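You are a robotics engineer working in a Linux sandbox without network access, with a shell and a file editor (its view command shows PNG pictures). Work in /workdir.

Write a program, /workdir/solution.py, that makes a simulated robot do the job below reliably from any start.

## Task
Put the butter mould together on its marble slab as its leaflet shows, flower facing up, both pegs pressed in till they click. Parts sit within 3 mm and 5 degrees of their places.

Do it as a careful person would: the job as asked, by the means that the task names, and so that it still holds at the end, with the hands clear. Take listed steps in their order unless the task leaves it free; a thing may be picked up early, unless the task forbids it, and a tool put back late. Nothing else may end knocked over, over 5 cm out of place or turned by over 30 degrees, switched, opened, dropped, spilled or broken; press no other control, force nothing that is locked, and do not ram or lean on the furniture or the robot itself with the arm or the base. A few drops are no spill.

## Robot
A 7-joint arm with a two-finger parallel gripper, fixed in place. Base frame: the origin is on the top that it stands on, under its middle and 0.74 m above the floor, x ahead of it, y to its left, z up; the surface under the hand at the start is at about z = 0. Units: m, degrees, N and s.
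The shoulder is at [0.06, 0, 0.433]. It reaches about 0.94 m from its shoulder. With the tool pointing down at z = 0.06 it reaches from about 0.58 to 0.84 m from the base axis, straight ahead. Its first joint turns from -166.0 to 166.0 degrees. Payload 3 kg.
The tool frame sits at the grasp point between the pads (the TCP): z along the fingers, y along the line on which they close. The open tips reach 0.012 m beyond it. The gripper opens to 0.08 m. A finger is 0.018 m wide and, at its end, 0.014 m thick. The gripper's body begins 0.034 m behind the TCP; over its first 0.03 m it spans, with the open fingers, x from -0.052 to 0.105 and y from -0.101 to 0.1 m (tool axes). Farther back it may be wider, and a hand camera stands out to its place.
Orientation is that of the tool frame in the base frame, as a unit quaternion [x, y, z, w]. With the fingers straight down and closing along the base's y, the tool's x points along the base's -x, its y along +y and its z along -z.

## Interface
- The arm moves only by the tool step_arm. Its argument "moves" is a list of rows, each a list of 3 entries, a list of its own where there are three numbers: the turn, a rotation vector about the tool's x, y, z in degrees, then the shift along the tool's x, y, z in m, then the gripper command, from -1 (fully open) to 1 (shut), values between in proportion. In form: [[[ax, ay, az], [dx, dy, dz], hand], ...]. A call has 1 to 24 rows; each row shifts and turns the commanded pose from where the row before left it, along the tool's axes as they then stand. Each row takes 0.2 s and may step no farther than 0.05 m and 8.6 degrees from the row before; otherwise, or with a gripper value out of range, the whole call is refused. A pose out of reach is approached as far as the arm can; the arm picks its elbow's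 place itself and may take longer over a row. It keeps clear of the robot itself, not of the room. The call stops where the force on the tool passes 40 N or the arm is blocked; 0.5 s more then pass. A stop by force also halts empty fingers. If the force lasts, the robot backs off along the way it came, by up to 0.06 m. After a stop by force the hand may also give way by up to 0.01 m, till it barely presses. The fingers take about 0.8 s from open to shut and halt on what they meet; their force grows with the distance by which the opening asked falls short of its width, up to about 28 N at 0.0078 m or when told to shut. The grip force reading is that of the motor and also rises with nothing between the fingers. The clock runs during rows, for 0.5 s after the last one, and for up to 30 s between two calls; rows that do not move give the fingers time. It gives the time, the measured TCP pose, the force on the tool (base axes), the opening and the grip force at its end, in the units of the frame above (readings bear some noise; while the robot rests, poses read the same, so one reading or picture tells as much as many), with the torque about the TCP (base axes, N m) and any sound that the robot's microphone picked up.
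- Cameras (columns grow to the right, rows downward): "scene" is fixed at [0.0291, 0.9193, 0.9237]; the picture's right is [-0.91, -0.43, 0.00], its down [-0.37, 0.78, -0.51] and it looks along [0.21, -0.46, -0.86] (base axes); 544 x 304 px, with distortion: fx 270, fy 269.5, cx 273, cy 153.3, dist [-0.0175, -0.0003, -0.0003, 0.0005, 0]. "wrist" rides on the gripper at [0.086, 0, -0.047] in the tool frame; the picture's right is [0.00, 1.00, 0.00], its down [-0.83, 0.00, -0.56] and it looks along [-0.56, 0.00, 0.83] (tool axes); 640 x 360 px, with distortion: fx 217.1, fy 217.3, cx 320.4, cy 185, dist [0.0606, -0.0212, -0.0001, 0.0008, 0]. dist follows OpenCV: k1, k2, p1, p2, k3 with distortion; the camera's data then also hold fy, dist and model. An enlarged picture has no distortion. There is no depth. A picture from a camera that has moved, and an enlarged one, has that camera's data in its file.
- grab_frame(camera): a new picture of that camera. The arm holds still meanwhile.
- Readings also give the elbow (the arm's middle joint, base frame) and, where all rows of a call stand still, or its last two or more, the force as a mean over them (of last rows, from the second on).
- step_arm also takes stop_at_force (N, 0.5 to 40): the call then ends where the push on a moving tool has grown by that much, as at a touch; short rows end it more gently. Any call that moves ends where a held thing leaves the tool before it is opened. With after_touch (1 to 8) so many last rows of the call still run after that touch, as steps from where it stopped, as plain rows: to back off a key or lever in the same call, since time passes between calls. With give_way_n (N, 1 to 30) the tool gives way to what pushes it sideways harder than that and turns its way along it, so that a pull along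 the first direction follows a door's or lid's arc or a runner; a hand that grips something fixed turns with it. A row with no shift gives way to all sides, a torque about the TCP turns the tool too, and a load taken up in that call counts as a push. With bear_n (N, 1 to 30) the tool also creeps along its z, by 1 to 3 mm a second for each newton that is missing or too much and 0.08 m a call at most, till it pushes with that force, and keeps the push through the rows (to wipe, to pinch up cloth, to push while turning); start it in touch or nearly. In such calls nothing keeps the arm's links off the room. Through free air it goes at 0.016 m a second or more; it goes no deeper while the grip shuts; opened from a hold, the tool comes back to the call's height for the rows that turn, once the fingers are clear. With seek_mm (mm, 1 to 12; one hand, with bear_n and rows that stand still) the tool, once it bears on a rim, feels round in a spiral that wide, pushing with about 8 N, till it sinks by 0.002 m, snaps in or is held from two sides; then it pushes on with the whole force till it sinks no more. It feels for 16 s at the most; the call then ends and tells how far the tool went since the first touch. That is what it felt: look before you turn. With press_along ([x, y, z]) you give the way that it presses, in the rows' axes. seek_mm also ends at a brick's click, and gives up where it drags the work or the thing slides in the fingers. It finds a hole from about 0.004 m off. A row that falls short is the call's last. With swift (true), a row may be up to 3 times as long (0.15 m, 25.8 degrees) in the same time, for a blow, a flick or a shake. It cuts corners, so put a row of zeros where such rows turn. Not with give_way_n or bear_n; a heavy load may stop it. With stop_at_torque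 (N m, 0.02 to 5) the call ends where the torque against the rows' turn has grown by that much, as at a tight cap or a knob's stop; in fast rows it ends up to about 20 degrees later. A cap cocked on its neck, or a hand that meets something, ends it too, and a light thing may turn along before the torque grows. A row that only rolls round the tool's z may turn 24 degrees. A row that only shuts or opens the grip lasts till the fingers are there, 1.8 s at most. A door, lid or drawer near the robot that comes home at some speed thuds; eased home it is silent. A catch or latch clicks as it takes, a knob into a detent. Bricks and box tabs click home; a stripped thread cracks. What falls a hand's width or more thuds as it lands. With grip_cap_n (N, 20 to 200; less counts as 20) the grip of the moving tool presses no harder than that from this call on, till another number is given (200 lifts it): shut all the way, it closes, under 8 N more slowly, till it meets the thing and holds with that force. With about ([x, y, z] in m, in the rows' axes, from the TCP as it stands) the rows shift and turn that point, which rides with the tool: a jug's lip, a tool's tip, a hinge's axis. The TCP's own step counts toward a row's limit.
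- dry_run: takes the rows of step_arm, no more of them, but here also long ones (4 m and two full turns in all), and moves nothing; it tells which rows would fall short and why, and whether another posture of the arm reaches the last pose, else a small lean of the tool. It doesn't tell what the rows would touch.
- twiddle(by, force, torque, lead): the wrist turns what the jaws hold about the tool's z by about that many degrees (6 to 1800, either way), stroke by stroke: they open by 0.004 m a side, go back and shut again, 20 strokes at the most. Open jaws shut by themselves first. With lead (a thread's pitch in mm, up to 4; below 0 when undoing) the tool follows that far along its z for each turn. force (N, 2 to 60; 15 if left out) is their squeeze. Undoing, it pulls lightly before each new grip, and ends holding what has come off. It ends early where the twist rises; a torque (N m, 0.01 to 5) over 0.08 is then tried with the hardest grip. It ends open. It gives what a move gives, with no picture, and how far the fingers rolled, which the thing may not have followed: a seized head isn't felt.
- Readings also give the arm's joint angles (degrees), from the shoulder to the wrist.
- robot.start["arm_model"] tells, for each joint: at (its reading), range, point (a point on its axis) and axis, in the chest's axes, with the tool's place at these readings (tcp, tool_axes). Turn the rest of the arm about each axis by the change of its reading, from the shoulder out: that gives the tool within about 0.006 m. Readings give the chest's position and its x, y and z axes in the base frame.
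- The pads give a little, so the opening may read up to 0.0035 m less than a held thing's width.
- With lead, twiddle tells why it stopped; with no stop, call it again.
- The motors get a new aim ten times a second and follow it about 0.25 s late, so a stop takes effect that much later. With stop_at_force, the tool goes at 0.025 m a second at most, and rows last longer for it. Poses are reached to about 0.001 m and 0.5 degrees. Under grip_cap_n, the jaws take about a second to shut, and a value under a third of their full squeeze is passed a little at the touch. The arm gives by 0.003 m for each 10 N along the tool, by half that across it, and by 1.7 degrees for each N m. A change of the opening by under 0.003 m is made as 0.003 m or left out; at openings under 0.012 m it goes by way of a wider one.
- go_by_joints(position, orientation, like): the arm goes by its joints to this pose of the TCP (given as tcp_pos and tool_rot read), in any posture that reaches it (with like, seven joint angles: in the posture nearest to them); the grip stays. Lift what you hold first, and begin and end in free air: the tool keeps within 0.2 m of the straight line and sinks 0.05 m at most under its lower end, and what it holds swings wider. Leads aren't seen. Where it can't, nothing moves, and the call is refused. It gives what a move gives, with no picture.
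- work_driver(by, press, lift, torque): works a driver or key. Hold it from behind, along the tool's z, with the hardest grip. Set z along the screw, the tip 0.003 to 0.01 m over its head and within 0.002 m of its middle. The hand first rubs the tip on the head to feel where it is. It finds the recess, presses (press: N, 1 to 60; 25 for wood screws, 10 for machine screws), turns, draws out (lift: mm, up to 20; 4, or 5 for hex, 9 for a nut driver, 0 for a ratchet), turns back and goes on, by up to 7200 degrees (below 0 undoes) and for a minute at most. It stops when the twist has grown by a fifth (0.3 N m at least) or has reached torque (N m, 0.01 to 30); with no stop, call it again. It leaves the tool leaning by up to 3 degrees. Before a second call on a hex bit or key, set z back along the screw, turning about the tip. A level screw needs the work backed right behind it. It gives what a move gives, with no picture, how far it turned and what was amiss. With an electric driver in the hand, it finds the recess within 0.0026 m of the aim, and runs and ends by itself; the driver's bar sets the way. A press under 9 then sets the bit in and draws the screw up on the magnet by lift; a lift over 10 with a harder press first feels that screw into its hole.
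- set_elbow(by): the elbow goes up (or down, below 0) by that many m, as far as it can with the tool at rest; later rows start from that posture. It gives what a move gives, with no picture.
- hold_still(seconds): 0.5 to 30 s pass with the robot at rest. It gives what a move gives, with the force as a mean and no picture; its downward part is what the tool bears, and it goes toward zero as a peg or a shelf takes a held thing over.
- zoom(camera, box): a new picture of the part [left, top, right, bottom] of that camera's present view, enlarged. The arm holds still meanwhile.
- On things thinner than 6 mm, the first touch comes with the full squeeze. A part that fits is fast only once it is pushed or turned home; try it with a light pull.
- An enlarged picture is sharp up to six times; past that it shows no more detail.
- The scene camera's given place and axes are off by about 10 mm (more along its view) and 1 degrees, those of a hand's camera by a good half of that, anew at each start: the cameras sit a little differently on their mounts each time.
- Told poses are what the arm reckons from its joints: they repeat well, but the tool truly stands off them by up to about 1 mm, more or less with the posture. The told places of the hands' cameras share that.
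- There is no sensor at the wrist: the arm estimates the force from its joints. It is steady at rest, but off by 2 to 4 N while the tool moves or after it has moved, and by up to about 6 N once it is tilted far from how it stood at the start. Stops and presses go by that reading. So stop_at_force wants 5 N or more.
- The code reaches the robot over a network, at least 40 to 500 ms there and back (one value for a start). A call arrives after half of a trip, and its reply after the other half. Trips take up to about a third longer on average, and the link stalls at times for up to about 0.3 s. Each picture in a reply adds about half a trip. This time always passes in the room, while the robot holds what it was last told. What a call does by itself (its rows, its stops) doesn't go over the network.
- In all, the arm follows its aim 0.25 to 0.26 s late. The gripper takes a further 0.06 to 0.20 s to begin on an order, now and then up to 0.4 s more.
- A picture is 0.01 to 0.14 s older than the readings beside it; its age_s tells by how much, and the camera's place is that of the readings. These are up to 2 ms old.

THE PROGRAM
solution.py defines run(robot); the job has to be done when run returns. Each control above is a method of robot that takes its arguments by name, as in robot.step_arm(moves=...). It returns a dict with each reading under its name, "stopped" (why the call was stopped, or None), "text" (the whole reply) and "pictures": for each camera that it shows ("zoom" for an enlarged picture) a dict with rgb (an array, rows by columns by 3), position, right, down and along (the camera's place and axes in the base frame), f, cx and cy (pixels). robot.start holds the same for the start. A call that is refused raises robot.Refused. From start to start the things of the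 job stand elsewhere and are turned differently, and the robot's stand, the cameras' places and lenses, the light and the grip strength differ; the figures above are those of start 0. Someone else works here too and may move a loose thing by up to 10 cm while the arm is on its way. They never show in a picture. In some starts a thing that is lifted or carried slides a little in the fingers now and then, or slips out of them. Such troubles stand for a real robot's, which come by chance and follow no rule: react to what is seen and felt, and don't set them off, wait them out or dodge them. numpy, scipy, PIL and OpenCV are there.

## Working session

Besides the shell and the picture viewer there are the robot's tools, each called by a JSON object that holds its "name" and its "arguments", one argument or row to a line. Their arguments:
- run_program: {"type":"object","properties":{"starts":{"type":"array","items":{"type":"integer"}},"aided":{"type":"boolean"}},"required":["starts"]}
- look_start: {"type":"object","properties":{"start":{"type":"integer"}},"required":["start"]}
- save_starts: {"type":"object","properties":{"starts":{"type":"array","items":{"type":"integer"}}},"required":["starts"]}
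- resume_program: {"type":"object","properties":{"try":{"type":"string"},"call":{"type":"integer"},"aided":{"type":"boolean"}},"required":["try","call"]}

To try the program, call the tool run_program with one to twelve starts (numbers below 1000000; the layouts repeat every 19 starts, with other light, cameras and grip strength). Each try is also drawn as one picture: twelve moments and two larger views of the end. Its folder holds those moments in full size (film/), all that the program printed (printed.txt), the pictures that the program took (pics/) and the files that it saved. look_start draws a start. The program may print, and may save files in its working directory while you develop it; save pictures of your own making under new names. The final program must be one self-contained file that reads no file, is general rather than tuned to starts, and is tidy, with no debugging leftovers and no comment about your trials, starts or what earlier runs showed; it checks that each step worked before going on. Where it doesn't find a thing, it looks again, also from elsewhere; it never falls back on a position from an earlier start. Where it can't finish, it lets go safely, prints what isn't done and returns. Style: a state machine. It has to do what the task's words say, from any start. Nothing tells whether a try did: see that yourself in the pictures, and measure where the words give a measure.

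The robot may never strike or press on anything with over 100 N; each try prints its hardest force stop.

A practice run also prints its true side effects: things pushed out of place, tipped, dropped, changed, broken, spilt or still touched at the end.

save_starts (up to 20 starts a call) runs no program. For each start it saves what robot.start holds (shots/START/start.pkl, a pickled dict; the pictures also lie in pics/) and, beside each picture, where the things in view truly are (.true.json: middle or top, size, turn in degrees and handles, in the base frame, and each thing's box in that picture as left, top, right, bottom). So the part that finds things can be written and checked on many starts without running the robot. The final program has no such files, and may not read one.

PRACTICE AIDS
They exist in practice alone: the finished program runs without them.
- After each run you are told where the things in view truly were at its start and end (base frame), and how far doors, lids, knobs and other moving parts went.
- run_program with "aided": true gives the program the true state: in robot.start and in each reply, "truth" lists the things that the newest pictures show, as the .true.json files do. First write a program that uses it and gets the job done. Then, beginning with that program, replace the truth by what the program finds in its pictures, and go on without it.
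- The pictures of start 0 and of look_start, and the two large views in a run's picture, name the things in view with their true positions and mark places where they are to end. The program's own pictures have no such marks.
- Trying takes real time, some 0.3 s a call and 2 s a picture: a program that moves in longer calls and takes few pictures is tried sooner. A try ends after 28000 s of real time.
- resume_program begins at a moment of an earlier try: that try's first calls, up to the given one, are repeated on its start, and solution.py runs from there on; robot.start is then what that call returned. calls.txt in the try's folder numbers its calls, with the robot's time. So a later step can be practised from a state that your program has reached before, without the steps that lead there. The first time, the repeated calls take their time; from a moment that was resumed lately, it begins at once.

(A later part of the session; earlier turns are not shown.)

```bash
cd /workdir; cat src/h_job.py
```

```text
# ------------------------------------------------------------------------------------------ job

MOST_SETBACKS = 30
SEEN = .5
PLACE_TOLERANCE = np.array([2.5, 3.])
# For each try at putting a part in, how far the aim is shifted along the camera's sight and across it.
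NUDGES = (0, 0), (0, 0), (1.1, 0), (-1.1, 0), (0, .9), (0, -.9)


class Job:
    """The state machine. Each state is a method that returns the next state."""

    def __init__(self, robot):
        self.robot, self.arm, self.eye, self.scene = robot, Arm(robot), Eye(), Scene()
        self.random = np.random.default_rng(0)
        self.wide = View(robot.start['pictures']['wrist'], fingers(self.arm.opening), self.eye)
        self.views, self.leads, self.shunned = [], [], []
        self.transfer, self.calibrated, self.setbacks, self.sweeps, self.tries = None, False, 0, 0, 0

    def run(self):
        state = self.survey
        while state and self.setbacks < MOST_SETBACKS:
            try:
                state = state()
            except (Trouble, self.robot.Refused, ValueError, IndexError) as trouble:
                print(f'{state.__name__}: {trouble}')
                self.setbacks += 1
                state = self.recover(trouble)
        self.wind_up()

    def recover(self, trouble):
        """The state that gets the job going again."""
        if isinstance(trouble, SlabLost) or not self.calibrated:
            return self.survey
        if self.transfer and not isinstance(trouble, Slipped):
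            self.shunned.append((self.transfer.goal if self.arm.loaded else self.transfer.part).pose @ self.transfer.hold)
        if isinstance(trouble, Upset):
            self.leads = [self.arm.pose[:3, 3]]
            at_mould = self.scene.filled and np.linalg.norm((self.leads[0] - self.scene.slab.centre)[:2]) < 180
            return self.inspect if at_mould else self.choose
        return self.inspect if isinstance(trouble, Stuck) else self.choose

    def wind_up(self):
        """Sets down what may still be in the fingers, takes the hand clear and tells what is not done."""
        arm = self.arm
        if arm.loaded:
            with suppress(Trouble, self.robot.Refused):
                part = self.held[0]
                goals = rest_goals(self.scene, part)
                self.transfer = plan_transfer(part, goals, [], self.scene.obstacles(), [], self.transfer) or self.transfer
                if not self.transfer.goal.place:
                    self.go(self.above_goal(30))
        with suppress(Trouble, self.robot.Refused):
            if arm.loaded:
                arm.feel_to(shift(z=-arm.pose[2, 3]) @ arm.pose, 7)
                self.let_go()
            arm.move(shift(z=max(0, 240 - arm.aim[2, 3])) @ arm.aim)
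        for place in self.scene.empty:
            print(f'not done: a {place.shape.name} is not in its place')
        for place in self.scene.unpressed:
            print(f'not done: a {place.shape.name} is not pressed home')

    # ------------------------------------------------------------------------- moving and looking

    @property
    def held(self):
        """The part in the fingers, as a list of one or none."""
        return [Thing(self.transfer.part.shape, self.arm.pose @ inverse(self.transfer.hold))] if self.arm.loaded else []

    def with_held(self, boxes):
        """Some boxes of the tool together with those of the part that it holds."""
        return sum((part.boxes.moved(inverse(self.arm.pose)) for part in self.held), boxes)

    @property
    def hand(self):
        return self.with_held(hand_boxes(self.arm.opening))

    def go(self, tool, *ways):
        """Rises till the hand is clear, goes over by the joints and comes down to the end of the first way from a pose.

        The arm then stands so that it can go straight to that pose, and on by any of the ways.
        """
        arm, hand, obstacles = self.arm, self.hand, self.scene.obstacles()
        stations, cost = posture(tool, ways)
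        if np.isinf(cost):
            raise NoWay('a pose is out of reach')
        goal, last = (shift(*ways[0]) @ tool, stations[1]) if ways else (tool, stations[0])
        for room in (MARGIN, MARGIN, 2 * MARGIN, 3 * MARGIN):
            with suppress(NoWay):
                arm.move(lifted(arm.aim, arm.joints, hand, obstacles, room)[0])
            with suppress(NoWay):
                for joints in route(arm.joints, lifted(goal, last, hand, obstacles, room)[1], hand, obstacles, self.random):
                    arm.take_posture(joints)
                return arm.move(goal)
        raise NoWay('there is no clear way for the arm')

    def picture(self, points=None, show_held=False):
        """A picture of the hand's camera at rest, enlarged round some points if they are given."""
        time.sleep(.35)
        if points is None:
            picture = self.robot.grab_frame(camera='wrist')['pictures']['wrist']
        else:
            picture = self.robot.zoom(camera='wrist', box=self.wide.box_round(points, self.arm.pose))['pictures']['zoom']
        in_the_way = fingers(self.arm.opening)
        view = View(picture, in_the_way if show_held else self.with_held(in_the_way), self.eye)
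        self.arm.pose = view.tool
        return view

    def look_from(self, poses, points=None):
        views = []
        for pose in poses:
            with suppress(NoWay):
                self.go(pose)
                views.append(self.picture(points))
        if not views:
            raise NoWay('there is no place to look from')
        return views

    def look_round(self, spot, radius, distances):
        """Enlarged pictures of the surroundings of a spot, from several sides."""
        rim = np.array([spot + radius * towards(angle) for angle in range(0, 360, 30)])
        obstacles = sum(self.scene.fences, self.scene.obstacles())
        return self.look_from(viewpoints(spot, distances, self.arm.joints, self.hand, obstacles, self.random), rim)

    def sweep(self):
        """Wide pictures from high over the table, from other places each time."""
        self.sweeps += 1
        angles = np.arange(-84, 85, 28) + 14 * (self.sweeps % 3 - 1)
        stops = zip(angles, itertools.cycle([(380, 30), (540, 25)][::(-1) ** self.sweeps]))
        poses = [hand_pose(SHOULDER * (1, 1, 0) + reach * towards(angle) + 400 * Z, angle, pitch) for angle, (reach, pitch) in stops]
        return self.look_from(poses[::-1] if azimuth(self.arm.pose[:3, 3]) > 0 else poses)

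    # ------------------------------------------------------------------------------------ finding

    def survey(self):
        """Looks over the whole table for the slab."""
        self.views = self.sweep()
        self.scene.find_slab(self.views)
        return self.inspect if self.calibrated else self.calibrate

    def calibrate(self):
        """Learns from the slab how the camera truly sits, and maps the table."""
        scene, slab = self.scene, self.scene.slab
        near = self.look_round(slab.centre, 150, (440, 440, 440))
        self.eye.mount = np.eye(4)
        self.eye.mount, slab.pose = first_mount(slab, near, [])
        if self.eye.calibrate(slab, near, [], (4, 2.5)) > SEEN * .7:
            scene.find_fixtures(self.views + near)
            scene.map_table(self.views)
            near += self.look_round(slab.centre, 130, (280, 280, 200))
            self.calibrated = self.eye.calibrate(slab, near + self.views, scene.around(), (3, 2, 1.5)) > SEEN
        if not self.calibrated:
            raise SlabLost('the slab does not fit its pictures')
        self.leads, self.views = scene.wood_spots(self.views), []
        return self.search

    def search(self):
        """Looks closely at the next place that may hold missing parts."""
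        scene = self.scene
        if not self.leads:
            self.setbacks += 4
            views = self.sweep()
            scene.find_fixtures(views)
            self.leads = scene.wood_spots(views)
        if not self.leads:
            raise Trouble(f'no {scene.missing[0].name} was found')
        spot = self.leads.pop(0) * (1, 1, 0) + 40 * Z
        scene.find_parts(self.look_round(spot, 190, (360, 360, 360)), spot, thorough=self.setbacks > 0)
        if not scene.missing:
            self.leads = []
        return self.search if scene.missing and (self.leads or self.sweeps < 2) else self.choose

    # ------------------------------------------------------------------------------------- taking

    def candidates(self):
        """The parts of which one has to be moved next: what lies on the slab, else those of the present step."""
        scene = self.scene
        return self.held or scene.uncovered(scene.litter or [part for part in scene.loose if part.shape is scene.empty[0].shape])

    def goals_for(self, part):
        """A part goes to the mould if it is its turn and nothing lies in the way there; else it is put aside."""
        scene = self.scene
        if part.shape is scene.empty[0].shape and all(other is part for other in scene.litter):
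            return seat_goals(scene, scene.next_places)
        return rest_goals(scene, part)

    def plan(self, parts, aside=()):
        """The easiest transfer of one of these parts, as if some others were not there. None if there is no way."""
        scene, plans, held = self.scene, [], self.transfer if self.arm.loaded else None
        for regrip, part in itertools.product((False, True), parts):
            goals = self.goals_for(part)
            if goals and not (regrip and (not goals[0].place or any(plan.cost < 8 for plan in plans))):
                rests = rest_goals(scene, part) if regrip else []
                plans += filter(None, [plan_transfer(part, goals, rests, scene.obstacles(part, *aside), self.shunned, held)])
        return min(plans, key=lambda plan: plan.cost, default=None)

    def choose(self):
        """Plans how to bring a part to its place for the next step of the leaflet."""
        scene, loaded = self.scene, self.arm.loaded
        if scene.unpressed and not loaded:
            return self.press
        if not scene.empty:
            return self.inspect
        if not loaded and (self.leads or not self.candidates()):
            return self.search
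        transfer, self.tries = self.plan(self.candidates()), 0
        if not transfer and not loaded:
            return self.make_room
        if not transfer:
            self.setbacks += 4
            raise NoWay(f'there is no way to bring the {self.transfer.part.shape.name} to its place')
        self.transfer = transfer
        return self.bring if loaded else self.approach

    def make_room(self):
        """For a part that cannot be taken, plans to put a neighbour aside or to drag the part to a better place."""
        scene, parts = self.scene, self.candidates()
        self.setbacks += 1
        for count, part in itertools.product(range(4), parts):
            aside = sorted(scene.loose, key=lambda other: np.linalg.norm(other.centre - part.centre))[1:1 + count]
            drag = plan_drag(part, self.goals_for(part), scene.obstacles(part, *aside), self.shunned)
            if drag and not aside:
                self.transfer = drag
                return self.approach
            if aside and (drag or self.plan([part], aside)):
                self.transfer = self.plan(aside[-1:]) or self.plan(aside)
                if self.transfer:
                    return self.approach
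        self.setbacks += 3
        self.leads, self.transfer = [part.centre for part in parts], None
        raise NoWay(f'there is no way to take the {parts[0].shape.name}')

    def approach(self):
        """Goes up to the part and checks that it still stands as it did."""
        scene, transfer, part = self.scene, self.transfer, self.transfer.part
        tool = part.pose @ transfer.hold
        self.arm.set_jaws(transfer.width + TAKING_SPARE)
        if transfer.width:
            self.go(tool, *ways_off(tool, 50)[::-1])
        else:
            self.go(tool, 40 * Z, (transfer.goal.pose - part.pose)[:3, 3])
        views = [self.picture(part.surroundings)]
        found, fit = examine(part, views, scene.things(part), np.array([4, 4, 1, 1, 1, 3]))
        found = settled(found, views, scene.things(part))
        if fit.support < SEEN or max(misfit(part.shape, found.pose, part.pose)) > 6:
            scene.loose.remove(part)
            self.leads.insert(0, part.centre)
            raise Trouble(f'the {part.shape.name} is not where it was')
        part.pose = found.pose
        return self.grip if transfer.width else self.drag

    def drag(self):
        """Bears on the part with the shut fingertips and draws it along."""
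        arm, transfer, part = self.arm, self.transfer, self.transfer.part
        tool = part.pose @ transfer.hold
        self.leads = [transfer.goal.pose[:3, 3]]
        arm.set_jaws(0)
        arm.move(shift(z=15) @ tool)
        arm.feel_to(shift(z=-5) @ tool, 6, 2)
        arm.aim = arm.pose
        arm.follow([shift(*(transfer.goal.pose - part.pose)[:2, 3]) @ arm.aim], 5, bear_n=9, press_along=(-arm.aim[2, :3]).tolist())
        arm.move(shift(z=40) @ arm.pose)
        return self.search

    def grip(self):
        arm, transfer = self.arm, self.transfer
        part, tool = transfer.part, transfer.part.pose @ transfer.hold
        arm.move(tool @ shift(z=-STAND_OFF))
        if not arm.reaches(tool):
            raise NoWay(f'the {part.shape.name} is out of reach')
        if arm.feel_to(tool, 9, 5) < 3:
            arm.set_jaws(0)
            arm.loaded = abs(arm.opening + .6 - transfer.width) < 3.5
        if not arm.loaded:
            arm.set_jaws(transfer.width + TAKING_SPARE)
            arm.move(tool @ shift(z=-STAND_OFF), 15)
            self.leads = [part.centre]
            raise Trouble(f'the fingers did not close squarely on the {part.shape.name}')
        self.scene.loose.remove(part)
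        return self.bring

    # ------------------------------------------------------------------------------------ placing

    def above_goal(self, height):
        """The pose of the tool that holds the part so high over its goal."""
        tool = self.transfer.goal.pose @ self.transfer.hold
        across = unit(tool[:3, 1] * (1, 1, 0))
        return shift(*np.dot(NUDGES[self.tries], [np.cross(across, Z), across]) + height * Z) @ tool

    def bring(self):
        goal = self.transfer.goal
        self.go(self.above_goal(0), *ways_off(self.above_goal(0), goal.hover + 15))
        if not self.arm.reaches(self.above_goal(0)):
            raise NoWay(f'the place for the {self.transfer.part.shape.name} is out of reach')
        return self.align if goal.place else self.put_down

    def measure(self):
        """Finds how the part sits in the fingers and where the mould stands; tells the doubt about the latter.

        A long board goes into the slab itself, so for it the play of the other parts must not count.
        """
        scene, transfer, part = self.scene, self.transfer, self.held[0]
        both = np.concatenate([carry(pose, part.shape.corners) for pose in (part.pose, scene.in_place(transfer.goal.place).pose)])
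        views = [self.picture(None, True), self.picture(both, True)]
        part, turn = self.held[0], 4 if part.shape is PLUNGER else .7
        for doubt in ((3, 1, 3, .7, 4, turn), (9, 1, 9, 1.5, 12, turn)):
            in_hand = locate([part], views, scene.things(), self.arm.pose, np.array(doubt))
            if in_hand.support > SEEN + .1:
                break
        if in_hand.support < SEEN * .7:
            raise Trouble(f'the {part.shape.name} cannot be made out in the fingers')
        part.pose = in_hand.motion @ part.pose
        if part.shape is PEG:
            part = leaned(part, self.picture(part.pose[None, :3, 3], True))
        transfer.hold = inverse(part.pose) @ self.arm.pose
        for view in views:
            view.hand += Boxes(part.boxes.poses, part.boxes.halves + 3)
        seat, scene.slab.pose = inverse(scene.slab.pose) @ transfer.goal.pose, level(scene.slab.pose)
        mould = scene.mould()
        for other in mould[1:]:
            other.slack = part.shape is LONG_BOARD
        fit = locate(mould, views, scene.around(), shift(*scene.slab.centre), np.array([2, 2, 1.5, .2, .2, .5]))
        if fit.support < SEEN:
            raise Stuck('the mould does not look as it should')
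        scene.slab.pose = fit.motion @ scene.slab.pose
        transfer.goal.pose = scene.slab.pose @ seat
        return fit.doubt[:2].max()

    def look_past(self):
        """Measures from one side, where the part in the fingers does not hide the ends of the slab."""
        arm, here = self.arm, self.arm.aim
        sides = np.array([shift(*way * unit(here[:3, 1] * (1, 1, 0))) @ here for way in (50, -50)])
        for pose, room in zip(sides, self.hand.clearance(sides, self.scene.obstacles())):
            if room > 6 and arm.reaches(pose):
                arm.move(pose, 12)
                self.measure()
                return arm.move(here, 12)

    def align(self):
        """Brings the part down to the rim of its place, gate by gate, by looking at both."""
        arm, transfer, gates = self.arm, self.transfer, self.transfer.goal.gates
        for look in range(3 + 2 * len(gates)):
            before = transfer.hold
            doubt = self.measure()
            if max(apart(before, transfer.hold)) > 7:
                self.setbacks += 1
                return self.choose
            if doubt > .15 and not look:
                self.look_past()
            gate = self.above_goal(gates[0])
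            if np.linalg.norm((gate - arm.pose)[:3, 3] * (1, 1, .3)) < .7 + .12 * look and apart(arm.pose, gate)[1] < .8:
                gates.pop(0)
                if not gates:
                    break
            arm.feel_to(self.above_goal(gates[0]), 9, 5)
        return self.insert

    def insert(self):
        """Lowers the part into its place. A peg needs a firm push once it is in its hole."""
        arm, goal = self.arm, self.transfer.goal
        if goal.place.shape is PEG:
            entered = arm.feel_to(self.above_goal(goal.hover - 25), 8) < 4 and arm.feel_to(self.above_goal(-2), 30) < 20
        else:
            beyond, slack = (0, 1) if goal.drop else (1.5, 4)
            end = self.above_goal(-beyond)
            entered = arm.feel_to(end, 9) < slack or not arm.stopped
            if not entered:
                arm.aim = arm.pose
                entered = arm.feel_to(shift(z=end[2, 3] - arm.pose[2, 3]) @ arm.pose, 9) < slack or not arm.stopped
        if entered:
            return self.release
        arm.follow([self.above_goal(goal.hover)], 10)
        self.tries = (self.tries + 1) % len(NUDGES)
        if self.tries:
            return self.align
        self.setbacks += 1
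        raise Stuck(f'the {goal.place.shape.name} does not go into its place')

    def let_go(self):
        """Opens the jaws as wide as there is room for, and draws them back."""
        arm, width = self.arm, self.transfer.width
        arm.loaded = False
        way, obstacles = np.array([arm.pose @ shift(z=-back) for back in (0, 20, 40)]), self.scene.obstacles()
        openings = [opening for opening in np.minimum(width + np.array([36, 27, 18]), FULL_OPENING)
                    if fingers(opening).clearance(way, obstacles).min() > 3]
        arm.set_jaws(max(openings, default=width + LEAVING_SPARE))
        with suppress(NoWay):
            arm.follow([arm.aim @ shift(z=-STAND_OFF)], 12)

    def put_down(self):
        """Sets the part on the table, to be taken anew."""
        self.arm.feel_to(self.above_goal(-10), 7)
        self.scene.loose += self.held
        self.let_go()
        return self.choose

    def release(self):
        place = self.transfer.goal.place
        self.let_go()
        self.scene.filled.append(place)
        if place.shape is PEG:
            self.scene.unpressed.append(place)
            return self.press
        return self.verify

    def press(self):
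        """Presses a peg in with the shut fingertips till it clicks."""
        arm, scene, place = self.arm, self.scene, self.scene.unpressed[0]
        arm.set_jaws(0)
        if arm.opening > 3:
            arm.set_jaws(FULL_OPENING / 2)
            raise Upset('something was still between the fingers')
        tool = fingertips_on(carry(scene.in_place(place).pose, PEG.size * Z), scene.obstacles())
        if tool is None:
            self.setbacks += 4
            raise Stuck('the fingertips cannot get to the peg')
        self.go(tool, 32 * Z)
        clicks = arm.clicks
        for aside in (0 * X, *(1.5 * towards(angle) for angle in (0, 180, 90, 270))):
            arm.feel_to(shift(*aside - 15 * Z) @ tool, 36, 2)
            height = (arm.pose - tool)[2, 3]
            if arm.clicks > clicks or (arm.stopped and -5 < height < 2.5):
                scene.unpressed.remove(place)
            arm.follow([shift(z=35) @ tool], 15)
            if place not in scene.unpressed:
                return self.choose
            if height <= -5:
                break
        self.setbacks += 3
        raise Stuck('the peg does not click')

    # ----------------------------------------------------------------------------------- checking

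    def astray(self, place, views):
        """The part of a place as the pictures show it, if they show that it is not in that place."""
        scene, raised = self.scene, place in self.scene.unpressed
        part, others = scene.in_place(place), scene.mould(place) + scene.around()
        _, in_place = examine(part, views, others, np.array([1, 1, .5, .5, .5, 1]), refine)
        leans = (0, -7, 7) if part.shape in (LONG_BOARD, SHORT_BOARD) else (0,)
        fits = [examine(Thing(part.shape, part.pose @ spin(lean * X)), views, others, np.array([2, 2, 2 + 3 * raised, 1.5, 1.5, 2]))
                for lean in leans]
        found, fit = max(fits, key=lambda pair: pair[1].evidence)
        found.pose[2, 3] += max(0, part.centre[2] - found.centre[2])
        off = np.array(misfit(part.shape, found.pose, part.pose))
        gone = in_place.evidence < -4 and not (raised and fit.support > SEEN + .1)
        shifted = (off > PLACE_TOLERANCE + (20 * raised, 0)).any() and fit.evidence > 1.1 * max(0, in_place.evidence) + 12
        return found if gone or shifted else None

    def verify(self):
        """Checks from where the hand is that the part has stayed in its place, and its neighbours in theirs."""
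        scene = self.scene
        view = self.picture(scene.in_place(self.transfer.goal.place).surroundings)
        in_order = all(scene.locked(place) or not self.astray(place, [view]) for place in scene.filled[::-1])
        return self.choose if in_order else self.inspect

    def inspect(self):
        """Checks from several sides where the slab is, and that all that was put on it is in its place."""
        scene = self.scene
        views = self.look_round(scene.slab.centre + 40 * Z, 140, (280, 280, 280))
        slab, fit = examine(scene.slab, views, scene.mould()[1:] + scene.around(), np.array([4, 4, 1, .2, .2, 2]))
        if fit.support < SEEN:
            raise SlabLost('the slab is not where it was')
        scene.slab = slab
        for place in scene.filled[::-1]:
            part = None if scene.locked(place) else self.astray(place, views)
            if part:
                print(f'inspect: a {place.shape.name} is not in its place')
                self.setbacks += 2
                scene.vacate(place)
                scene.loose.append(part)
                if part.support < SEEN + .2:
                    self.leads = [part.centre]
                break
        return self.choose if scene.empty or scene.unpressed else None


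def run(robot):
    Job(robot).run()
```

```bash
cd /workdir; cat src/f_scene.py; cat dev/tail.py; cat dev/off.py
```

```text
# ---------------------------------------------------------------------------------------- scene

FENCE = Boxes.around([block((40, 400), 1500, (0, 1200))])
STANDS = {PEG: HOLDER, LONG_BOARD: RAILS, SHORT_BOARD: RAILS}


def overview(views, colour, cell, height):
    """The hull of a colour over all that the arm can reach."""
    return Hull(views, colour, (-300, -950, 4), (1000, 950, height), cell)


class Scene:
    """What is known about the table and the things on it. The places of the mould are in the slab's frame."""

    def __init__(self):
        self.places = [Thing(shape, seat) for shape, seats in STEPS for seat in seats]
        self.slab, self.filled, self.unpressed, self.loose, self.fixtures, self.fences = None, [], [], [], [], []
        self.unknown = Boxes.around([block(1200, 1200, (0, 280))])
        self.ground = self.table = self.bare = None

    @property
    def empty(self):
        return [place for place in self.places if place not in self.filled]

    @property
    def missing(self):
        """The shapes of the parts that have not been found."""
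        shapes = [place.shape for place in self.empty]
        for part in self.loose:
            with suppress(ValueError):
                shapes.remove(part.shape)
        return shapes

    def in_place(self, place):
        return Thing(place.shape, self.slab.pose @ place.pose)

    @property
    def next_places(self):
        """The empty places of the present step of the leaflet."""
        return [place for place in self.empty if place.shape is self.empty[0].shape]

    def on_slab(self, part):
        return Boxes.around([block(100, 42, (24, 200))]).clearance(self.slab.pose[None], part.boxes)[0] < 0

    @property
    def litter(self):
        return list(filter(self.on_slab, self.loose))

    def covers(self, part):
        """The loose parts that are in the way as a part is lifted."""
        way = np.array([shift(z=rise) @ part.pose for rise in (10, 20, 35)])
        return [other for other in self.loose if other is not part and part.shape.boxes.clearance(way, other.boxes).min() < -3]

    def uncovered(self, parts):
        """Those parts that lie free, or else those that have to go first to free them."""
        for _ in STEPS:
            free = [part for part in parts if not self.covers(part)]
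            if free or not parts:
                return free
            parts = self.covers(parts[0])
        return parts

    def rests_on(self, upper, lower):
        """Whether the part of one place keeps that of another from being taken out."""
        later = self.places.index(upper) > self.places.index(lower) and upper.shape is not lower.shape
        return later and (lower.shape not in (YOKE, PEG) or apart(upper.pose, lower.pose)[0] < 60)

    def locked(self, place):
        """Whether a peg that has clicked holds the part of a place fast."""
        return any(other.shape is PEG and other not in self.unpressed and (other is place or self.rests_on(other, place))
                   for other in self.filled)

    def vacate(self, place):
        """Takes a place as empty, and all that rests on its part as loose."""
        upper = [other for other in self.filled if self.rests_on(other, place)]
        self.loose += map(self.in_place, upper)
        self.filled, self.unpressed = ([other for other in places if other not in (place, *upper)]
                                       for places in (self.filled, self.unpressed))

    def mould(self, without=None):
        return [self.slab, *(self.in_place(place) for place in self.filled if place is not without)] if self.slab else []

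    def around(self, *without):
        """The things that are not part of the mould."""
        return [thing for thing in self.fixtures + self.loose if thing not in without]

    def things(self, *without):
        return self.mould() + self.around(*without)

    def obstacles(self, *without):
        return sum((thing.boxes for thing in self.things(*without)), FIXED + self.unknown)

    def count(self, shape):
        return sum(thing.shape is shape for thing in self.fixtures)

    def find_slab(self, views):
        """Finds the slab with what is on it in wide pictures, each taken alone, as the camera's mount may not be known yet."""
        guesses = overview(views, 'white', 8, 60).guesses(SLAB, 5)
        fits = []
        for pose in (guess @ half for guess in guesses for half in SLAB.symmetries[:1 + bool(self.filled)]):
            mould = [Thing(SLAB, pose), *(Thing(place.shape, pose @ place.pose) for place in self.filled)]
            fits += [(pose, locate(mould, [view], [], shift(*mould[0].centre), np.array([12, 12, 7, .6, .6, 5])))
                     for view in views if view.shows(view.project(mould[0].centre), 30)]
        fits = [(pose, fit) for pose, fit in fits if fit.support > .55]
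        if not fits:
            raise SlabLost('the slab was not found')
        pose, fit = max(fits, key=lambda pair: pair[1].evidence)
        self.slab = Thing(SLAB, fit.motion @ pose)

    def find_fixtures(self, views):
        for shape, number, cell, height in ((LEAFLET, 1, 16, 320), (TRAY, 2, 6, 9)):
            if self.count(shape) < number:
                hull = overview(views, shape.colour, cell, height)
                for thing in self.fixtures:
                    hull.remove(thing)
                wanted = [shape] * (number - self.count(shape))
                self.fixtures += recognise(wanted, hull, views, self.things(), partial(hull.guesses, count=4 + 2 * number), .5)

    def map_table(self, views):
        """Finds the table's top, the bare part of it, and what stands on it besides the known things.

        What is beyond its far edges is not known, so they get fences.
        """
        green, blue = (overview(views, colour, 10, 5) for colour in ('green', 'blue'))
        self.ground, self.bare = green.points[:, :, 0], green.filled[..., 0] > .7
        _, patches, sizes, _ = cv2.connectedComponentsWithStats(cv2.morphologyEx(self.bare.astype(np.uint8), cv2.MORPH_OPEN, np.ones((5, 5))))
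        areas = sizes[:, cv2.CC_STAT_AREA] * (np.arange(len(sizes)) > 0)
        points = np.concatenate([self.ground[areas[patches] > areas.max() / 10],
                                 *(carry(thing.pose, thing.shape.corners) for thing in self.things())])
        middle, size, yaw = cv2.minAreaRect(points[:, :2].astype(np.float32))
        self.table = shift(*middle) @ spin(yaw * Z), np.array(size) / 2
        edges = [self.table[0] @ spin(90 * side * Z) @ shift(size[side % 2] / 2) for side in range(4)]
        self.fences = [FENCE.moved(edge) for edge in edges if inverse(edge)[0, 3] < -350]
        odd = self.on_table(self.ground, 0) & ((green.share + blue.share < .3) & (green.seeing > 1))[..., 0]
        odd = cv2.morphologyEx(odd.astype(np.uint8), cv2.MORPH_OPEN, np.ones((5, 5)))[::3, ::3] > 0
        height = 120 if self.count(LEAFLET) else 280
        cells = np.array([shift(x, y, height / 2) for x, y, _ in self.ground[::3, ::3][odd]]).reshape(-1, 4, 4)
        self.unknown = Boxes(cells, np.tile((20, 20, height / 2), (len(cells), 1)))
        self.explain()

    def room_at(self, points, *without):
        """How far places on the table are from the known things and the robot's stand."""
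        known = sum((thing.boxes for thing in self.things(*without)), STAND)
        posts = np.array([shift(*point[:2]) for point in points]).reshape(-1, 4, 4)
        return Boxes.around([block(1, 1, (1, 120))]).clearance(posts, known, 160)

    def explain(self):
        """Drops those unknown obstacles that have turned out to be known things."""
        still = self.room_at(self.unknown.poses[:, :3, 3]) > 45
        self.unknown = Boxes(self.unknown.poses[still], self.unknown.halves[still])

    def on_table(self, points, inset):
        pose, half = self.table
        return (np.abs(carry(inverse(pose), points)[..., :2]) < half - inset).all(-1)

    def stray_wood(self, hull, margin):
        """Leaves in a hull only what is over the table and is none of the known things."""
        hull.filled *= self.on_table(hull.points, 2 * margin)
        for thing in self.things():
            if thing.shape.colour != 'blue':
                hull.remove(thing, margin if thing.shape is not LEAFLET else 15)
        return hull

    def wood_spots(self, views):
        """The places where the pictures show wood that is not accounted for, those near the slab first."""
        hull = self.stray_wood(overview(views, 'wood', 10, 35), 12)
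        amount = cv2.GaussianBlur(hull.filled.max(2), (0, 0), 6)
        spots = hull.points[:, :, -1][(amount == cv2.dilate(amount, np.ones((21, 21)))) & (amount > .006)]
        return sorted(spots, key=lambda spot: np.linalg.norm(spot - self.slab.centre))

    def note_stand(self, part):
        """Until the first part is placed, a board or peg that is upright on a tray shows where its stand is."""
        stand = STANDS.get(part.shape)
        in_stand = stand and slant(part.pose[:3, 2]) < 5 and abs(part.pose[2, 3] - 8) < 3 and not self.filled
        if in_stand and all(apart(other.pose, part.pose)[0] > 20 for other in self.fixtures if other.shape is stand):
            self.fixtures.append(Thing(stand, part.pose.copy()))

    def stray_pixels(self, view, expected):
        """For each pixel, 1 for wood that is none of the known things or an expected part, -1 for no wood, 0 if in doubt.

        The marble takes on the colour of the wood beside it, so it counts for little.
        """
        wood, trust = view.colour('wood')
        known = sum((thing.boxes for thing in self.things() if thing.shape.pinches or thing.shape is LEAFLET), STAND)
        stray = view.clear_of(known) * self.on_table(view.ground, 0) * (.25 + .75 * view.clear_of(self.slab.boxes))
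        stray = np.max([stray, *(1 - view.clear_of(part.boxes) for part in expected)], 0)
        return trust * (wood * stray + (wood - 1) * view.clear_of(STAND))

    def find_parts(self, views, spot, thorough):
        """Finds anew the parts round a spot. Where there are too many of a kind, those that fit best are kept."""
        former = [part for part in self.loose if np.linalg.norm((part.centre - spot)[:2]) < 170]
        self.loose = [part for part in self.loose if part not in former]
        hull = self.stray_wood(Hull(views, 'wood', (*spot[:2] - 240, 2), (*spot[:2] + 240, 150), 4), 3)
        wanted, on_mould = [place.shape for place in self.empty], [part for part in former if self.on_slab(part)]

        def standing(shape):
            return [part.pose for part in former if part.shape is shape] + hull.guesses(shape, 4 + 2 * wanted.count(shape))

        def anyhow(shape):
            fallen = [Thing(shape, pose) for cells in hull.lumps(spot)[:3] for pose in tumbled(shape, cells, views, votes, 12)]
            fallen = [part for part in on_mould + fallen if part.shape is shape and stray_share(part, views, votes) > .2]
            return standing(shape) + [examine(part, views, self.things(), np.array([4, 4, 4, 7, 7, 7.]))[0].pose for part in fallen]

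        for guesses, least in ((standing, .72), (anyhow, .6)) if thorough else ((standing, .6),):
            votes = [self.stray_pixels(view, on_mould) for view in views]
            found = recognise(wanted if guesses is standing else self.missing, hull, views, self.things(), guesses, least, votes)
            for part in found:
                part.pose = settled(part, views, self.things() + [other for other in found if other is not part]).pose
                self.note_stand(part)
            parts = sorted(self.loose + found, key=lambda part: -part.support)
            self.loose = [part for shape in dict.fromkeys(wanted)
                          for part in [part for part in parts if part.shape is shape][:wanted.count(shape)]]
        self.explain()

    def free_spots(self, part):
        """A few bare places, well within reach, where a part may be put down."""
        points = self.ground[::2, ::2][self.bare[::2, ::2]] * (1, 1, 0)
        room = cv2.distanceTransform(self.bare.astype(np.uint8), cv2.DIST_L2, 5)[::2, ::2][self.bare[::2, ::2]] * 10
        room = np.minimum(room + 20, self.room_at(points, part))
        merit = (room - .5 * np.abs(np.linalg.norm((points - SHOULDER)[:, :2], axis=1) - 480)
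                 - .1 * np.linalg.norm(points - part.centre, axis=1))
        merit[room < 45 + part.shape.size.max() / 4] = -np.inf
        spots = []
        while len(spots) < 3 and merit.max(initial=-np.inf) > -np.inf:
            spots.append(points[merit.argmax()])
            merit[np.linalg.norm(points - spots[-1], axis=1) < 130] = -np.inf
        return spots


# ======================================================================= development only
import pickle, time, traceback
np.set_printoptions(precision=1, suppress=True, linewidth=200)
NAMES = {'grooved marble slab': SLAB, 'long mould board': LONG_BOARD, 'short mould board': SHORT_BOARD, 'walnut yoke': YOKE,
         'carved flower print': PRINT, 'butter plunger': PLUNGER, 'boxwood peg': PEG, 'butter mould leaflet': LEAFLET,
         'mould parts board': TRAY, 'mould board rack': TRAY}
LOG = []
COST = {}
T0 = time.time()
LIMIT = 6000
STOP = None
TXT = open('log.txt', 'w')
def say(*a):
    print(*a, file=TXT, flush=True)
_print = print
def print(*a, **k):
    _print(*a, **k)
    if 'file' not in k: _print('   !!', *a, file=TXT, flush=True)
def desc(p): return '%.1f %.1f %.1f yaw %.1f tilt %.1f' % (*p[:3, 3], heading(p[:3, 0]), slant(p[:3, 2]))
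def plain(t): return None if t is None else (t.shape.name, t.pose.copy())
import io, base64
SAVED = {}
RESUME = None
SHAPES = {s.name: s for s in (*NAMES.values(), RAILS, HOLDER)}
CLASSES = {c.__name__: c for c in (Thing, Scene, Eye, Boxes, Transfer, Goal)}
def freeze(job):
    class P(pickle.Pickler):
        def persistent_id(self, o): return o.name if isinstance(o, Shape) else o.__name__ if isinstance(o, type) and o.__name__ in CLASSES else None
    f = io.BytesIO()
    P(f).dump(({k: v for k, v in vars(job).items() if k not in ('robot', 'arm', 'views', 'wide')}, {k: v for k, v in vars(job.arm).items() if k != 'robot'}))
    return zlib.compress(f.getvalue())
def thaw(data):
    class U(pickle.Unpickler):
        def persistent_load(self, n): return SHAPES.get(n) or CLASSES[n]
    return U(io.BytesIO(zlib.decompress(data))).load()
import zlib
class Spy:
    def __init__(self, robot):
        self.r, self.start, self.Refused, self.n, self.t, self.truth, self.job = robot, robot.start, robot.Refused, 0, 0, None, None
    def __getattr__(self, name):
        def call(**k):
            self.n += 1
            if time.time() - T0 > LIMIT: raise SystemError('out of real time')
            t0 = time.time()
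            try:
                r = getattr(self.r, name)(**k)
                c = COST.setdefault(name, [0, 0, 0]); c[0] += 1; c[1] += time.time() - t0; c[2] += r.get('t', self.t) - self.t
            except self.Refused as e:
                say('   #%d %s REFUSED %s' % (self.n, name, e), self.job.arm.joints.round(), np.round(k.get('like', []))); raise
            self.t = r.get('t', self.t)
            if r.get('truth'): self.truth = r['truth']
            e = dict(n=self.n, call=name, args=k, reply={a: b for a, b in r.items() if a not in ('pictures', 'text', 'arm_model')})
            for cam, p in (r.get('pictures') or {}).items():
                j, sc = self.job, self.job.scene
                e['pic'] = dict(cam=cam, data={a: b for a, b in p.items() if a != 'rgb'}, opening=j.arm.opening, mount=j.eye.mount.copy(), cast=j.eye.cast.copy(),
                                state=self.state, slab=plain(sc.slab), loose=[plain(t) for t in sc.loose], fixtures=[plain(t) for t in sc.fixtures],
                                filled=[sc.places.index(t) for t in sc.filled], held=[plain(t) for t in j.held], tool=j.arm.pose.copy(),
                                aim=j.arm.aim.copy(), part=plain(j.transfer.part) if j.transfer else None, goal=j.transfer.goal.pose.copy() if j.transfer else None)
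            LOG.append(e)
            if name == 'dry_run':
                if 'fall short' in r['text']: say('   #%d dry_run %s' % (self.n, r['text'][:300]))
            elif r.get('stopped') or r.get('heard') or 'out of reach' in r['text']:
                say('   #%d %s stopped=%s heard=%s f=%s tcp=%s w=%.1f q=%s' % (self.n, name, r.get('stopped'), r.get('heard'), r.get('force'), np.array(r['tcp_pos']) * 1e3, r['gripper_width'] * 1e3, np.round(r['joint angles'])))
            if name == 'go_by_joints' and np.abs(np.array(r['joint angles']) - k['like']).max() > 6 and abs(k['like'][1]) > 8:
                say('   #%d posture off' % self.n, np.array(k['like']), np.array(r['joint angles']))
            return r
        return call
def versus(thing):
    T = SPY.truth or []
    T = T if isinstance(T, list) else T['things']
    c = [t for t in T if NAMES.get(t['name']) is thing.shape]
    if not c: return ''
    mid = carry(thing.pose, (thing.shape.corners.max(0) + thing.shape.corners.min(0)) / 2)
    t = min(c, key=lambda t: np.linalg.norm(np.array(t['centre']) * 1e3 - mid))
    yaw = t.get('yaw', 0) + (90 if thing.shape is YOKE else 180 if thing.shape is LONG_BOARD else 0)
    per = 360 if thing.shape is LONG_BOARD else 180
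    return '[err %s %.0f truetilt %s]' % (mid - np.array(t['centre']) * 1e3, 0 if thing.shape.round else (heading(thing.pose[:3, 0]) - yaw + per / 2) % per - per / 2, t.get('tilt'))
def traced(cls, name, after=None):
    f = getattr(cls, name)
    def g(self, *a, **k):
        t0 = time.process_time()
        if cls is Job and name in STATES:
            SPY.state = name; say('%s #%d t=%.0f real=%.0f' % (name.upper(), SPY.n, SPY.t, time.time() - T0))
            if STOP and STOP(self, name): raise SystemError('stop')
            SAVED[SPY.n] = (name, freeze(self))
        r = f(self, *a, **k)
        if after: after(self, r, *a)
        if time.process_time() - t0 > 4: say('   (%s took %.0f s cpu)' % (name, time.process_time() - t0))
        return r
    g.__name__ = name
    setattr(cls, name, g)
def listing(things):
    for t in things: say('     ', t.shape.name, desc(t.pose), versus(t))
def plan_text(j, r):
    t = j.transfer
    if t and r and r.__name__ in ('approach', 'bring'):
        q = [posture(p @ t.hold, ways_off(p @ t.hold, 50))[0] for p in (t.part.pose, t.goal.pose)]
        say('   plan', t.part.shape.name, 'cost %.1f' % t.cost, 'hold', t.hold[:3, 3], 'tilt %.0f' % slant(-(t.part.pose @ t.hold)[:3, 2]), 'w', t.width, 'drop', t.goal.drop, 'seat' if t.goal.place else 'rest ' + desc(t.goal.pose), 'q', *[None if a is None else a[0].round() for a in q])
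FITS = []
_locate, _examine = locate, examine
def locate(*a, **k):
    FITS[:] = FITS[-3:] + [_locate(*a, **k)]
    return FITS[-1]
SEENS = []
def examine(thing, views, others, doubt, fitter=locate):
    SEENS[:] = SEENS[-6:] + [_examine(thing, views, others, doubt, fitter)]
    return SEENS[-1]
def checked(j, r, place, views):
    k = 3 if place.shape in (LONG_BOARD, SHORT_BOARD) else 1
    found, fit = max(SEENS[-k:], key=lambda pair: pair[1].evidence); part = j.scene.in_place(place)
    say('   check', part.shape.name, (inverse(part.pose) @ found.pose)[:3, 3].round(1), round(misfit(part.shape, found.pose, part.pose)[1], 1), round(fit.support, 2), round(fit.evidence), round(SEENS[-k - 1][1].evidence), 'ASTRAY' if r else '')
def measured(j, r):
    t = j.transfer
    j.supports = FITS[-2].support, FITS[-1].support, r
    d = inverse(t.goal.pose) @ j.held[0].pose
    say('   #%d sup %s off %s %s hold %s %s slab %s' % (SPY.n, '%.2f %.2f d%.2f' % j.supports, d[:3, 3], turn_of(d), t.hold[:3, 3], '%.1f' % slant(-t.hold[:3, 2]), desc(j.scene.slab.pose)), versus(j.held[0]), versus(j.scene.slab))
STATES = [n for n in 'survey calibrate search choose approach grip bring align insert put_down release press verify inspect wind_up make_room drag'.split() if hasattr(Job, n)]
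AFTER = dict(survey=lambda j, r: listing([j.scene.slab]),
             calibrate=lambda j, r: (listing(j.scene.things()), say('   mount', j.eye.mount[:3, 3], turn_of(j.eye.mount).round(2).tolist(), 'cast', j.eye.cast.round(2).tolist(), 'unknown', len(j.scene.unknown.poses), 'leads', *j.leads)),
             search=lambda j, r: listing(j.scene.loose), choose=plan_text, make_room=plan_text,
             approach=lambda j, r: listing([j.transfer.part]),
             grip=lambda j, r: say('   width %.1f' % j.arm.opening, 'q', j.arm.joints.round()),
             insert=lambda j, r: say('   ends', (inverse(j.transfer.goal.pose) @ j.held[0].pose)[:3, 3], 'q', j.arm.joints.round()))
DROPS = 2
def dropping(f):
    def bring(j):
        if 'rnd' not in vars(SPY):
            SPY.rnd = np.random.default_rng(int(abs(SPY.start['pictures']['wrist']['rgb'].astype(int).sum())))
            SPY.doomed = set(SPY.rnd.permutation(10)[:DROPS].tolist())
        k = len(j.scene.filled)
        if k in SPY.doomed:
            SPY.doomed.remove(k)
            arm, ob = j.arm, j.scene.obstacles()
            up = shift(z=SPY.rnd.uniform(30, 90)) @ arm.aim
            if arm.reaches(up):
                arm.move(up)
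                side = shift(*SPY.rnd.uniform(0, 70) * towards(SPY.rnd.uniform(0, 360))) @ up @ spin(SPY.rnd.normal(0, 4, 3))
                if j.hand.clearance(np.array([between(up, side, s) for s in (.3, .6, 1)]), ob).min() > 8 and arm.reaches(side): arm.move(side)
                print('FORCED DROP', j.transfer.part.shape.name, desc(j.held[0].pose))
                arm.loaded = False
                arm.set_jaws(j.transfer.width + 14)
                time.sleep(.5)
                raise Slipped('forced')
        return f(j)
    return bring
if DROPS: Job.bring = dropping(Job.bring)
for n in STATES: traced(Job, n, AFTER.get(n))
traced(Job, 'measure', measured)
traced(Job, 'astray', checked)
def run(robot):
    global SPY
    SPY = Spy(robot)
    SPY.job = Job(SPY)
    t0 = time.time()
    try:
        SPY.job.run()
    except Exception:
        say(traceback.format_exc()[-1500:]); _print(traceback.format_exc()[-200:])
    finally:
        pickle.dump(LOG, open('log.pkl', 'wb')); pickle.dump(SAVED, open('states.pkl', 'wb'))
        say('cost', {k: [round(x) for x in v] for k, v in COST.items()})
        _print('calls', SPY.n, 'sim', SPY.t, 'real %.0f' % (time.time() - t0), 'cpu %.0f' % time.process_time(), 'MB', __import__('resource').getrusage(0).ru_maxrss // 1000, 'setbacks', SPY.job.setbacks)
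import sys,pickle,glob,json,time,os
src=''.join(open(f).read() for f in sorted(glob.glob('/workdir/src/*.py')))
open('/tmp/full.py','w').write(src); sys.path.insert(0,'/tmp')
from full import *
from PIL import Image,ImageDraw
np.set_printoptions(precision=2,suppress=True,linewidth=200)
NAMES={'grooved marble slab':SLAB,'long mould board':LONG_BOARD,'short mould board':SHORT_BOARD,'walnut yoke':YOKE,'carved flower print':PRINT,'butter plunger':PLUNGER,'boxwood peg':PEG,'butter mould leaflet':LEAFLET,'mould parts board':TRAY,'mould board rack':TRAY}
def truth_things(L):
    out=[]
    for t in L:
        if t['name'] in NAMES:
            s=NAMES[t['name']]; yaw=t.get('yaw',0)+(90 if s is YOKE else 180 if s is LONG_BOARD else 0)
            out.append(Thing(s,shift(t['centre'][0]*1e3,t['centre'][1]*1e3,t['foot_top_z'][0]*1e3)@spin(yaw*Z)))
    return out
def truth(n): return truth_things(json.load(open(f'/workdir/shots/{n%19}/pics/000_scene.true.json'))['things'])
def survey(d):
    log,T=pickle.load(open(d+'/survey.pkl','rb'))
    e=Eye()
    return [(tag,View(p,fingers(w),e)) for tag,p,w,q in log]
def draw(v,things,others=(),s=1,col='red'):
    im=Image.fromarray((255*(v.image/255.)**.7).astype('u1'));im=im.resize((im.size[0]*s,im.size[1]*s),Image.BICUBIC);D=ImageDraw.Draw(im)
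    if things:
        P,n,_=v.outline(things,others,3)
        for x,y in (v.project(P)+.5)*s-.5: D.point((round(x),round(y)),fill=col)
    return im
def sheet(ims,out,cols=3,scale=1):
    w=max(i.size[0] for i in ims);h=max(i.size[1] for i in ims);M=Image.new('RGB',(w*cols,h*((len(ims)+cols-1)//cols)))
    for i,im in enumerate(ims): M.paste(im,((i%cols)*w,(i//cols)*h))
    if scale!=1: M=M.resize((int(M.size[0]*scale),int(M.size[1]*scale)),Image.LANCZOS)
    M.save(out)
def classes(v):
    c={k:v.colour(k)[0] for k in ('wood','white','green','blue')}; a=np.stack([np.maximum(c['wood'],c['white']),np.maximum(c['green']*.6,c['white']),np.maximum(c['blue'],c['white'])],2)*(.4+.6*v.unblocked[...,None])
    return Image.fromarray((255*a).astype('u1'))
def desc(p): return '%.1f %.1f %.1f yaw %.1f tilt %.1f'%(*p[:3,3],heading(p[:3,0]),slant(p[:3,2]))

E6=Eye();E6.mount=twisted(np.array([3.5,0,11.5,-.06,.5,.08]))
def old(name,e=E6):
    p=pickle.load(open('/workdir/runs/'+name+'.pkl','rb'));p['rgb']=np.array(Image.open('/workdir/runs/'+name+'.png').convert('RGB'))
    return View(p,fingers(p.get('w',80)),e)
def crop(v,things,others,P,s,size=(440,440)):
    u=v.project(np.array(P,float));x0,y0=int(u[0]-size[0]/s/2),int(u[1]-size[1]/s/2)
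    return draw(v,things,others,s).crop((x0*s,y0*s,x0*s+size[0],y0*s+size[1]))
def wire(im,v,boxes,s=1,col='yellow'):
    D=ImageDraw.Draw(im);C=grid((-1,1),(-1,1),(-1,1))
    for p,h in zip(boxes.poses,boxes.halves):
        for a,b in itertools.combinations(C,2):
            if (a!=b).sum()==1:
                u=v.project(carry(p,np.linspace(a*h,b*h,30)))
                for c,d in zip(u,u[1:]):
                    if min(*c,*d)>-3000: D.line([*((c+.5)*s),*((d+.5)*s)],fill=col)
    return im


SHAPES={s.name:s for s in NAMES.values()};SHAPES.update({'rails':RAILS,'peg holder':HOLDER})
def thing(p): return None if p is None else Thing(SHAPES[p[0]],p[1].copy())
class Run:
    def __init__(self,name):
        self.dir='/workdir/runs/'+name if '/' not in name else name
        self.log=pickle.load(open(self.dir+'/log.pkl','rb'));self.pics={e['n']:e for e in self.log if 'pic' in e};self.eye=Eye();self.cache={}
        F=sorted((f for f in glob.glob(self.dir.replace('/runs/','/data/')+'/*.png') if not os.path.basename(f).startswith('000')),key=lambda f:int(os.path.basename(f).split('_')[0]));F=F[len(F)-len(self.pics):];self.files=dict(zip(self.pics,F))
        self.start=int(name.split('start')[1])
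    def view(self,n):
        if n not in self.cache:
            p=self.pics[n]['pic'];d=dict(p['data']);d['rgb']=np.array(Image.open(self.files[n]).convert('RGB'))
            self.cache[n]=View(d,fingers(p['opening']),self.eye)
        return self.cache[n]
    def numbers(self,state=None,lo=0,hi=1e9): return [n for n,e in self.pics.items() if lo<=n<=hi and state in (None,e['pic']['state'])]
    def views(self,*a,**k): return [self.view(n) for n in self.numbers(*a,**k)]
    def scene(self,n,table=True):
        p=self.pics[n]['pic'];self.eye.mount,self.eye.cast=p['mount'].copy(),p['cast'].copy()
        s=Scene();s.slab=thing(p['slab']);s.loose=[thing(t) for t in p['loose']];s.fixtures=[thing(t) for t in p['fixtures']];s.filled=[s.places[i] for i in p['filled']]
        if table: s.map_table(self.views('survey')[:7])
        return s
    def truth(self,n):
        T=self.pics[n]['reply'].get('truth') or [];return truth_things(T if isinstance(T,list) else T['things'])
def err(t,T):
    c=[misfit(t.shape,t.pose,u.pose) for u in T if u.shape is t.shape]
    return '%.1f/%.1f'%min(c) if c else '?'
import io,zlib
CLASSES={c.__name__:c for c in (Thing,Scene,Eye,Boxes,Transfer,Goal)}
def thaw(data):
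    class U(pickle.Unpickler):
        def persistent_load(self,n): return SHAPES.get(n) or CLASSES[n]
    return U(io.BytesIO(zlib.decompress(data))).load()
def state(run,n):
    S=pickle.load(open(f'/workdir/runs/{run}/states.pkl','rb'));n=max(k for k in S if k<=n);a,b=thaw(S[n][1])
    j=Job.__new__(Job);vars(j).update(a);j.arm=Arm.__new__(Arm);vars(j.arm).update(b);return j
def calls(run): return {e['n']:e for e in pickle.load(open(f'/workdir/runs/{run}/log.pkl','rb'))}
def P(r,off=0):
    p=shift(*(np.multiply(r['tcp_pos'],1e3)+off));p[:3,:3]=Rotation.from_quat(r['tool_rot']).as_matrix();return p
```

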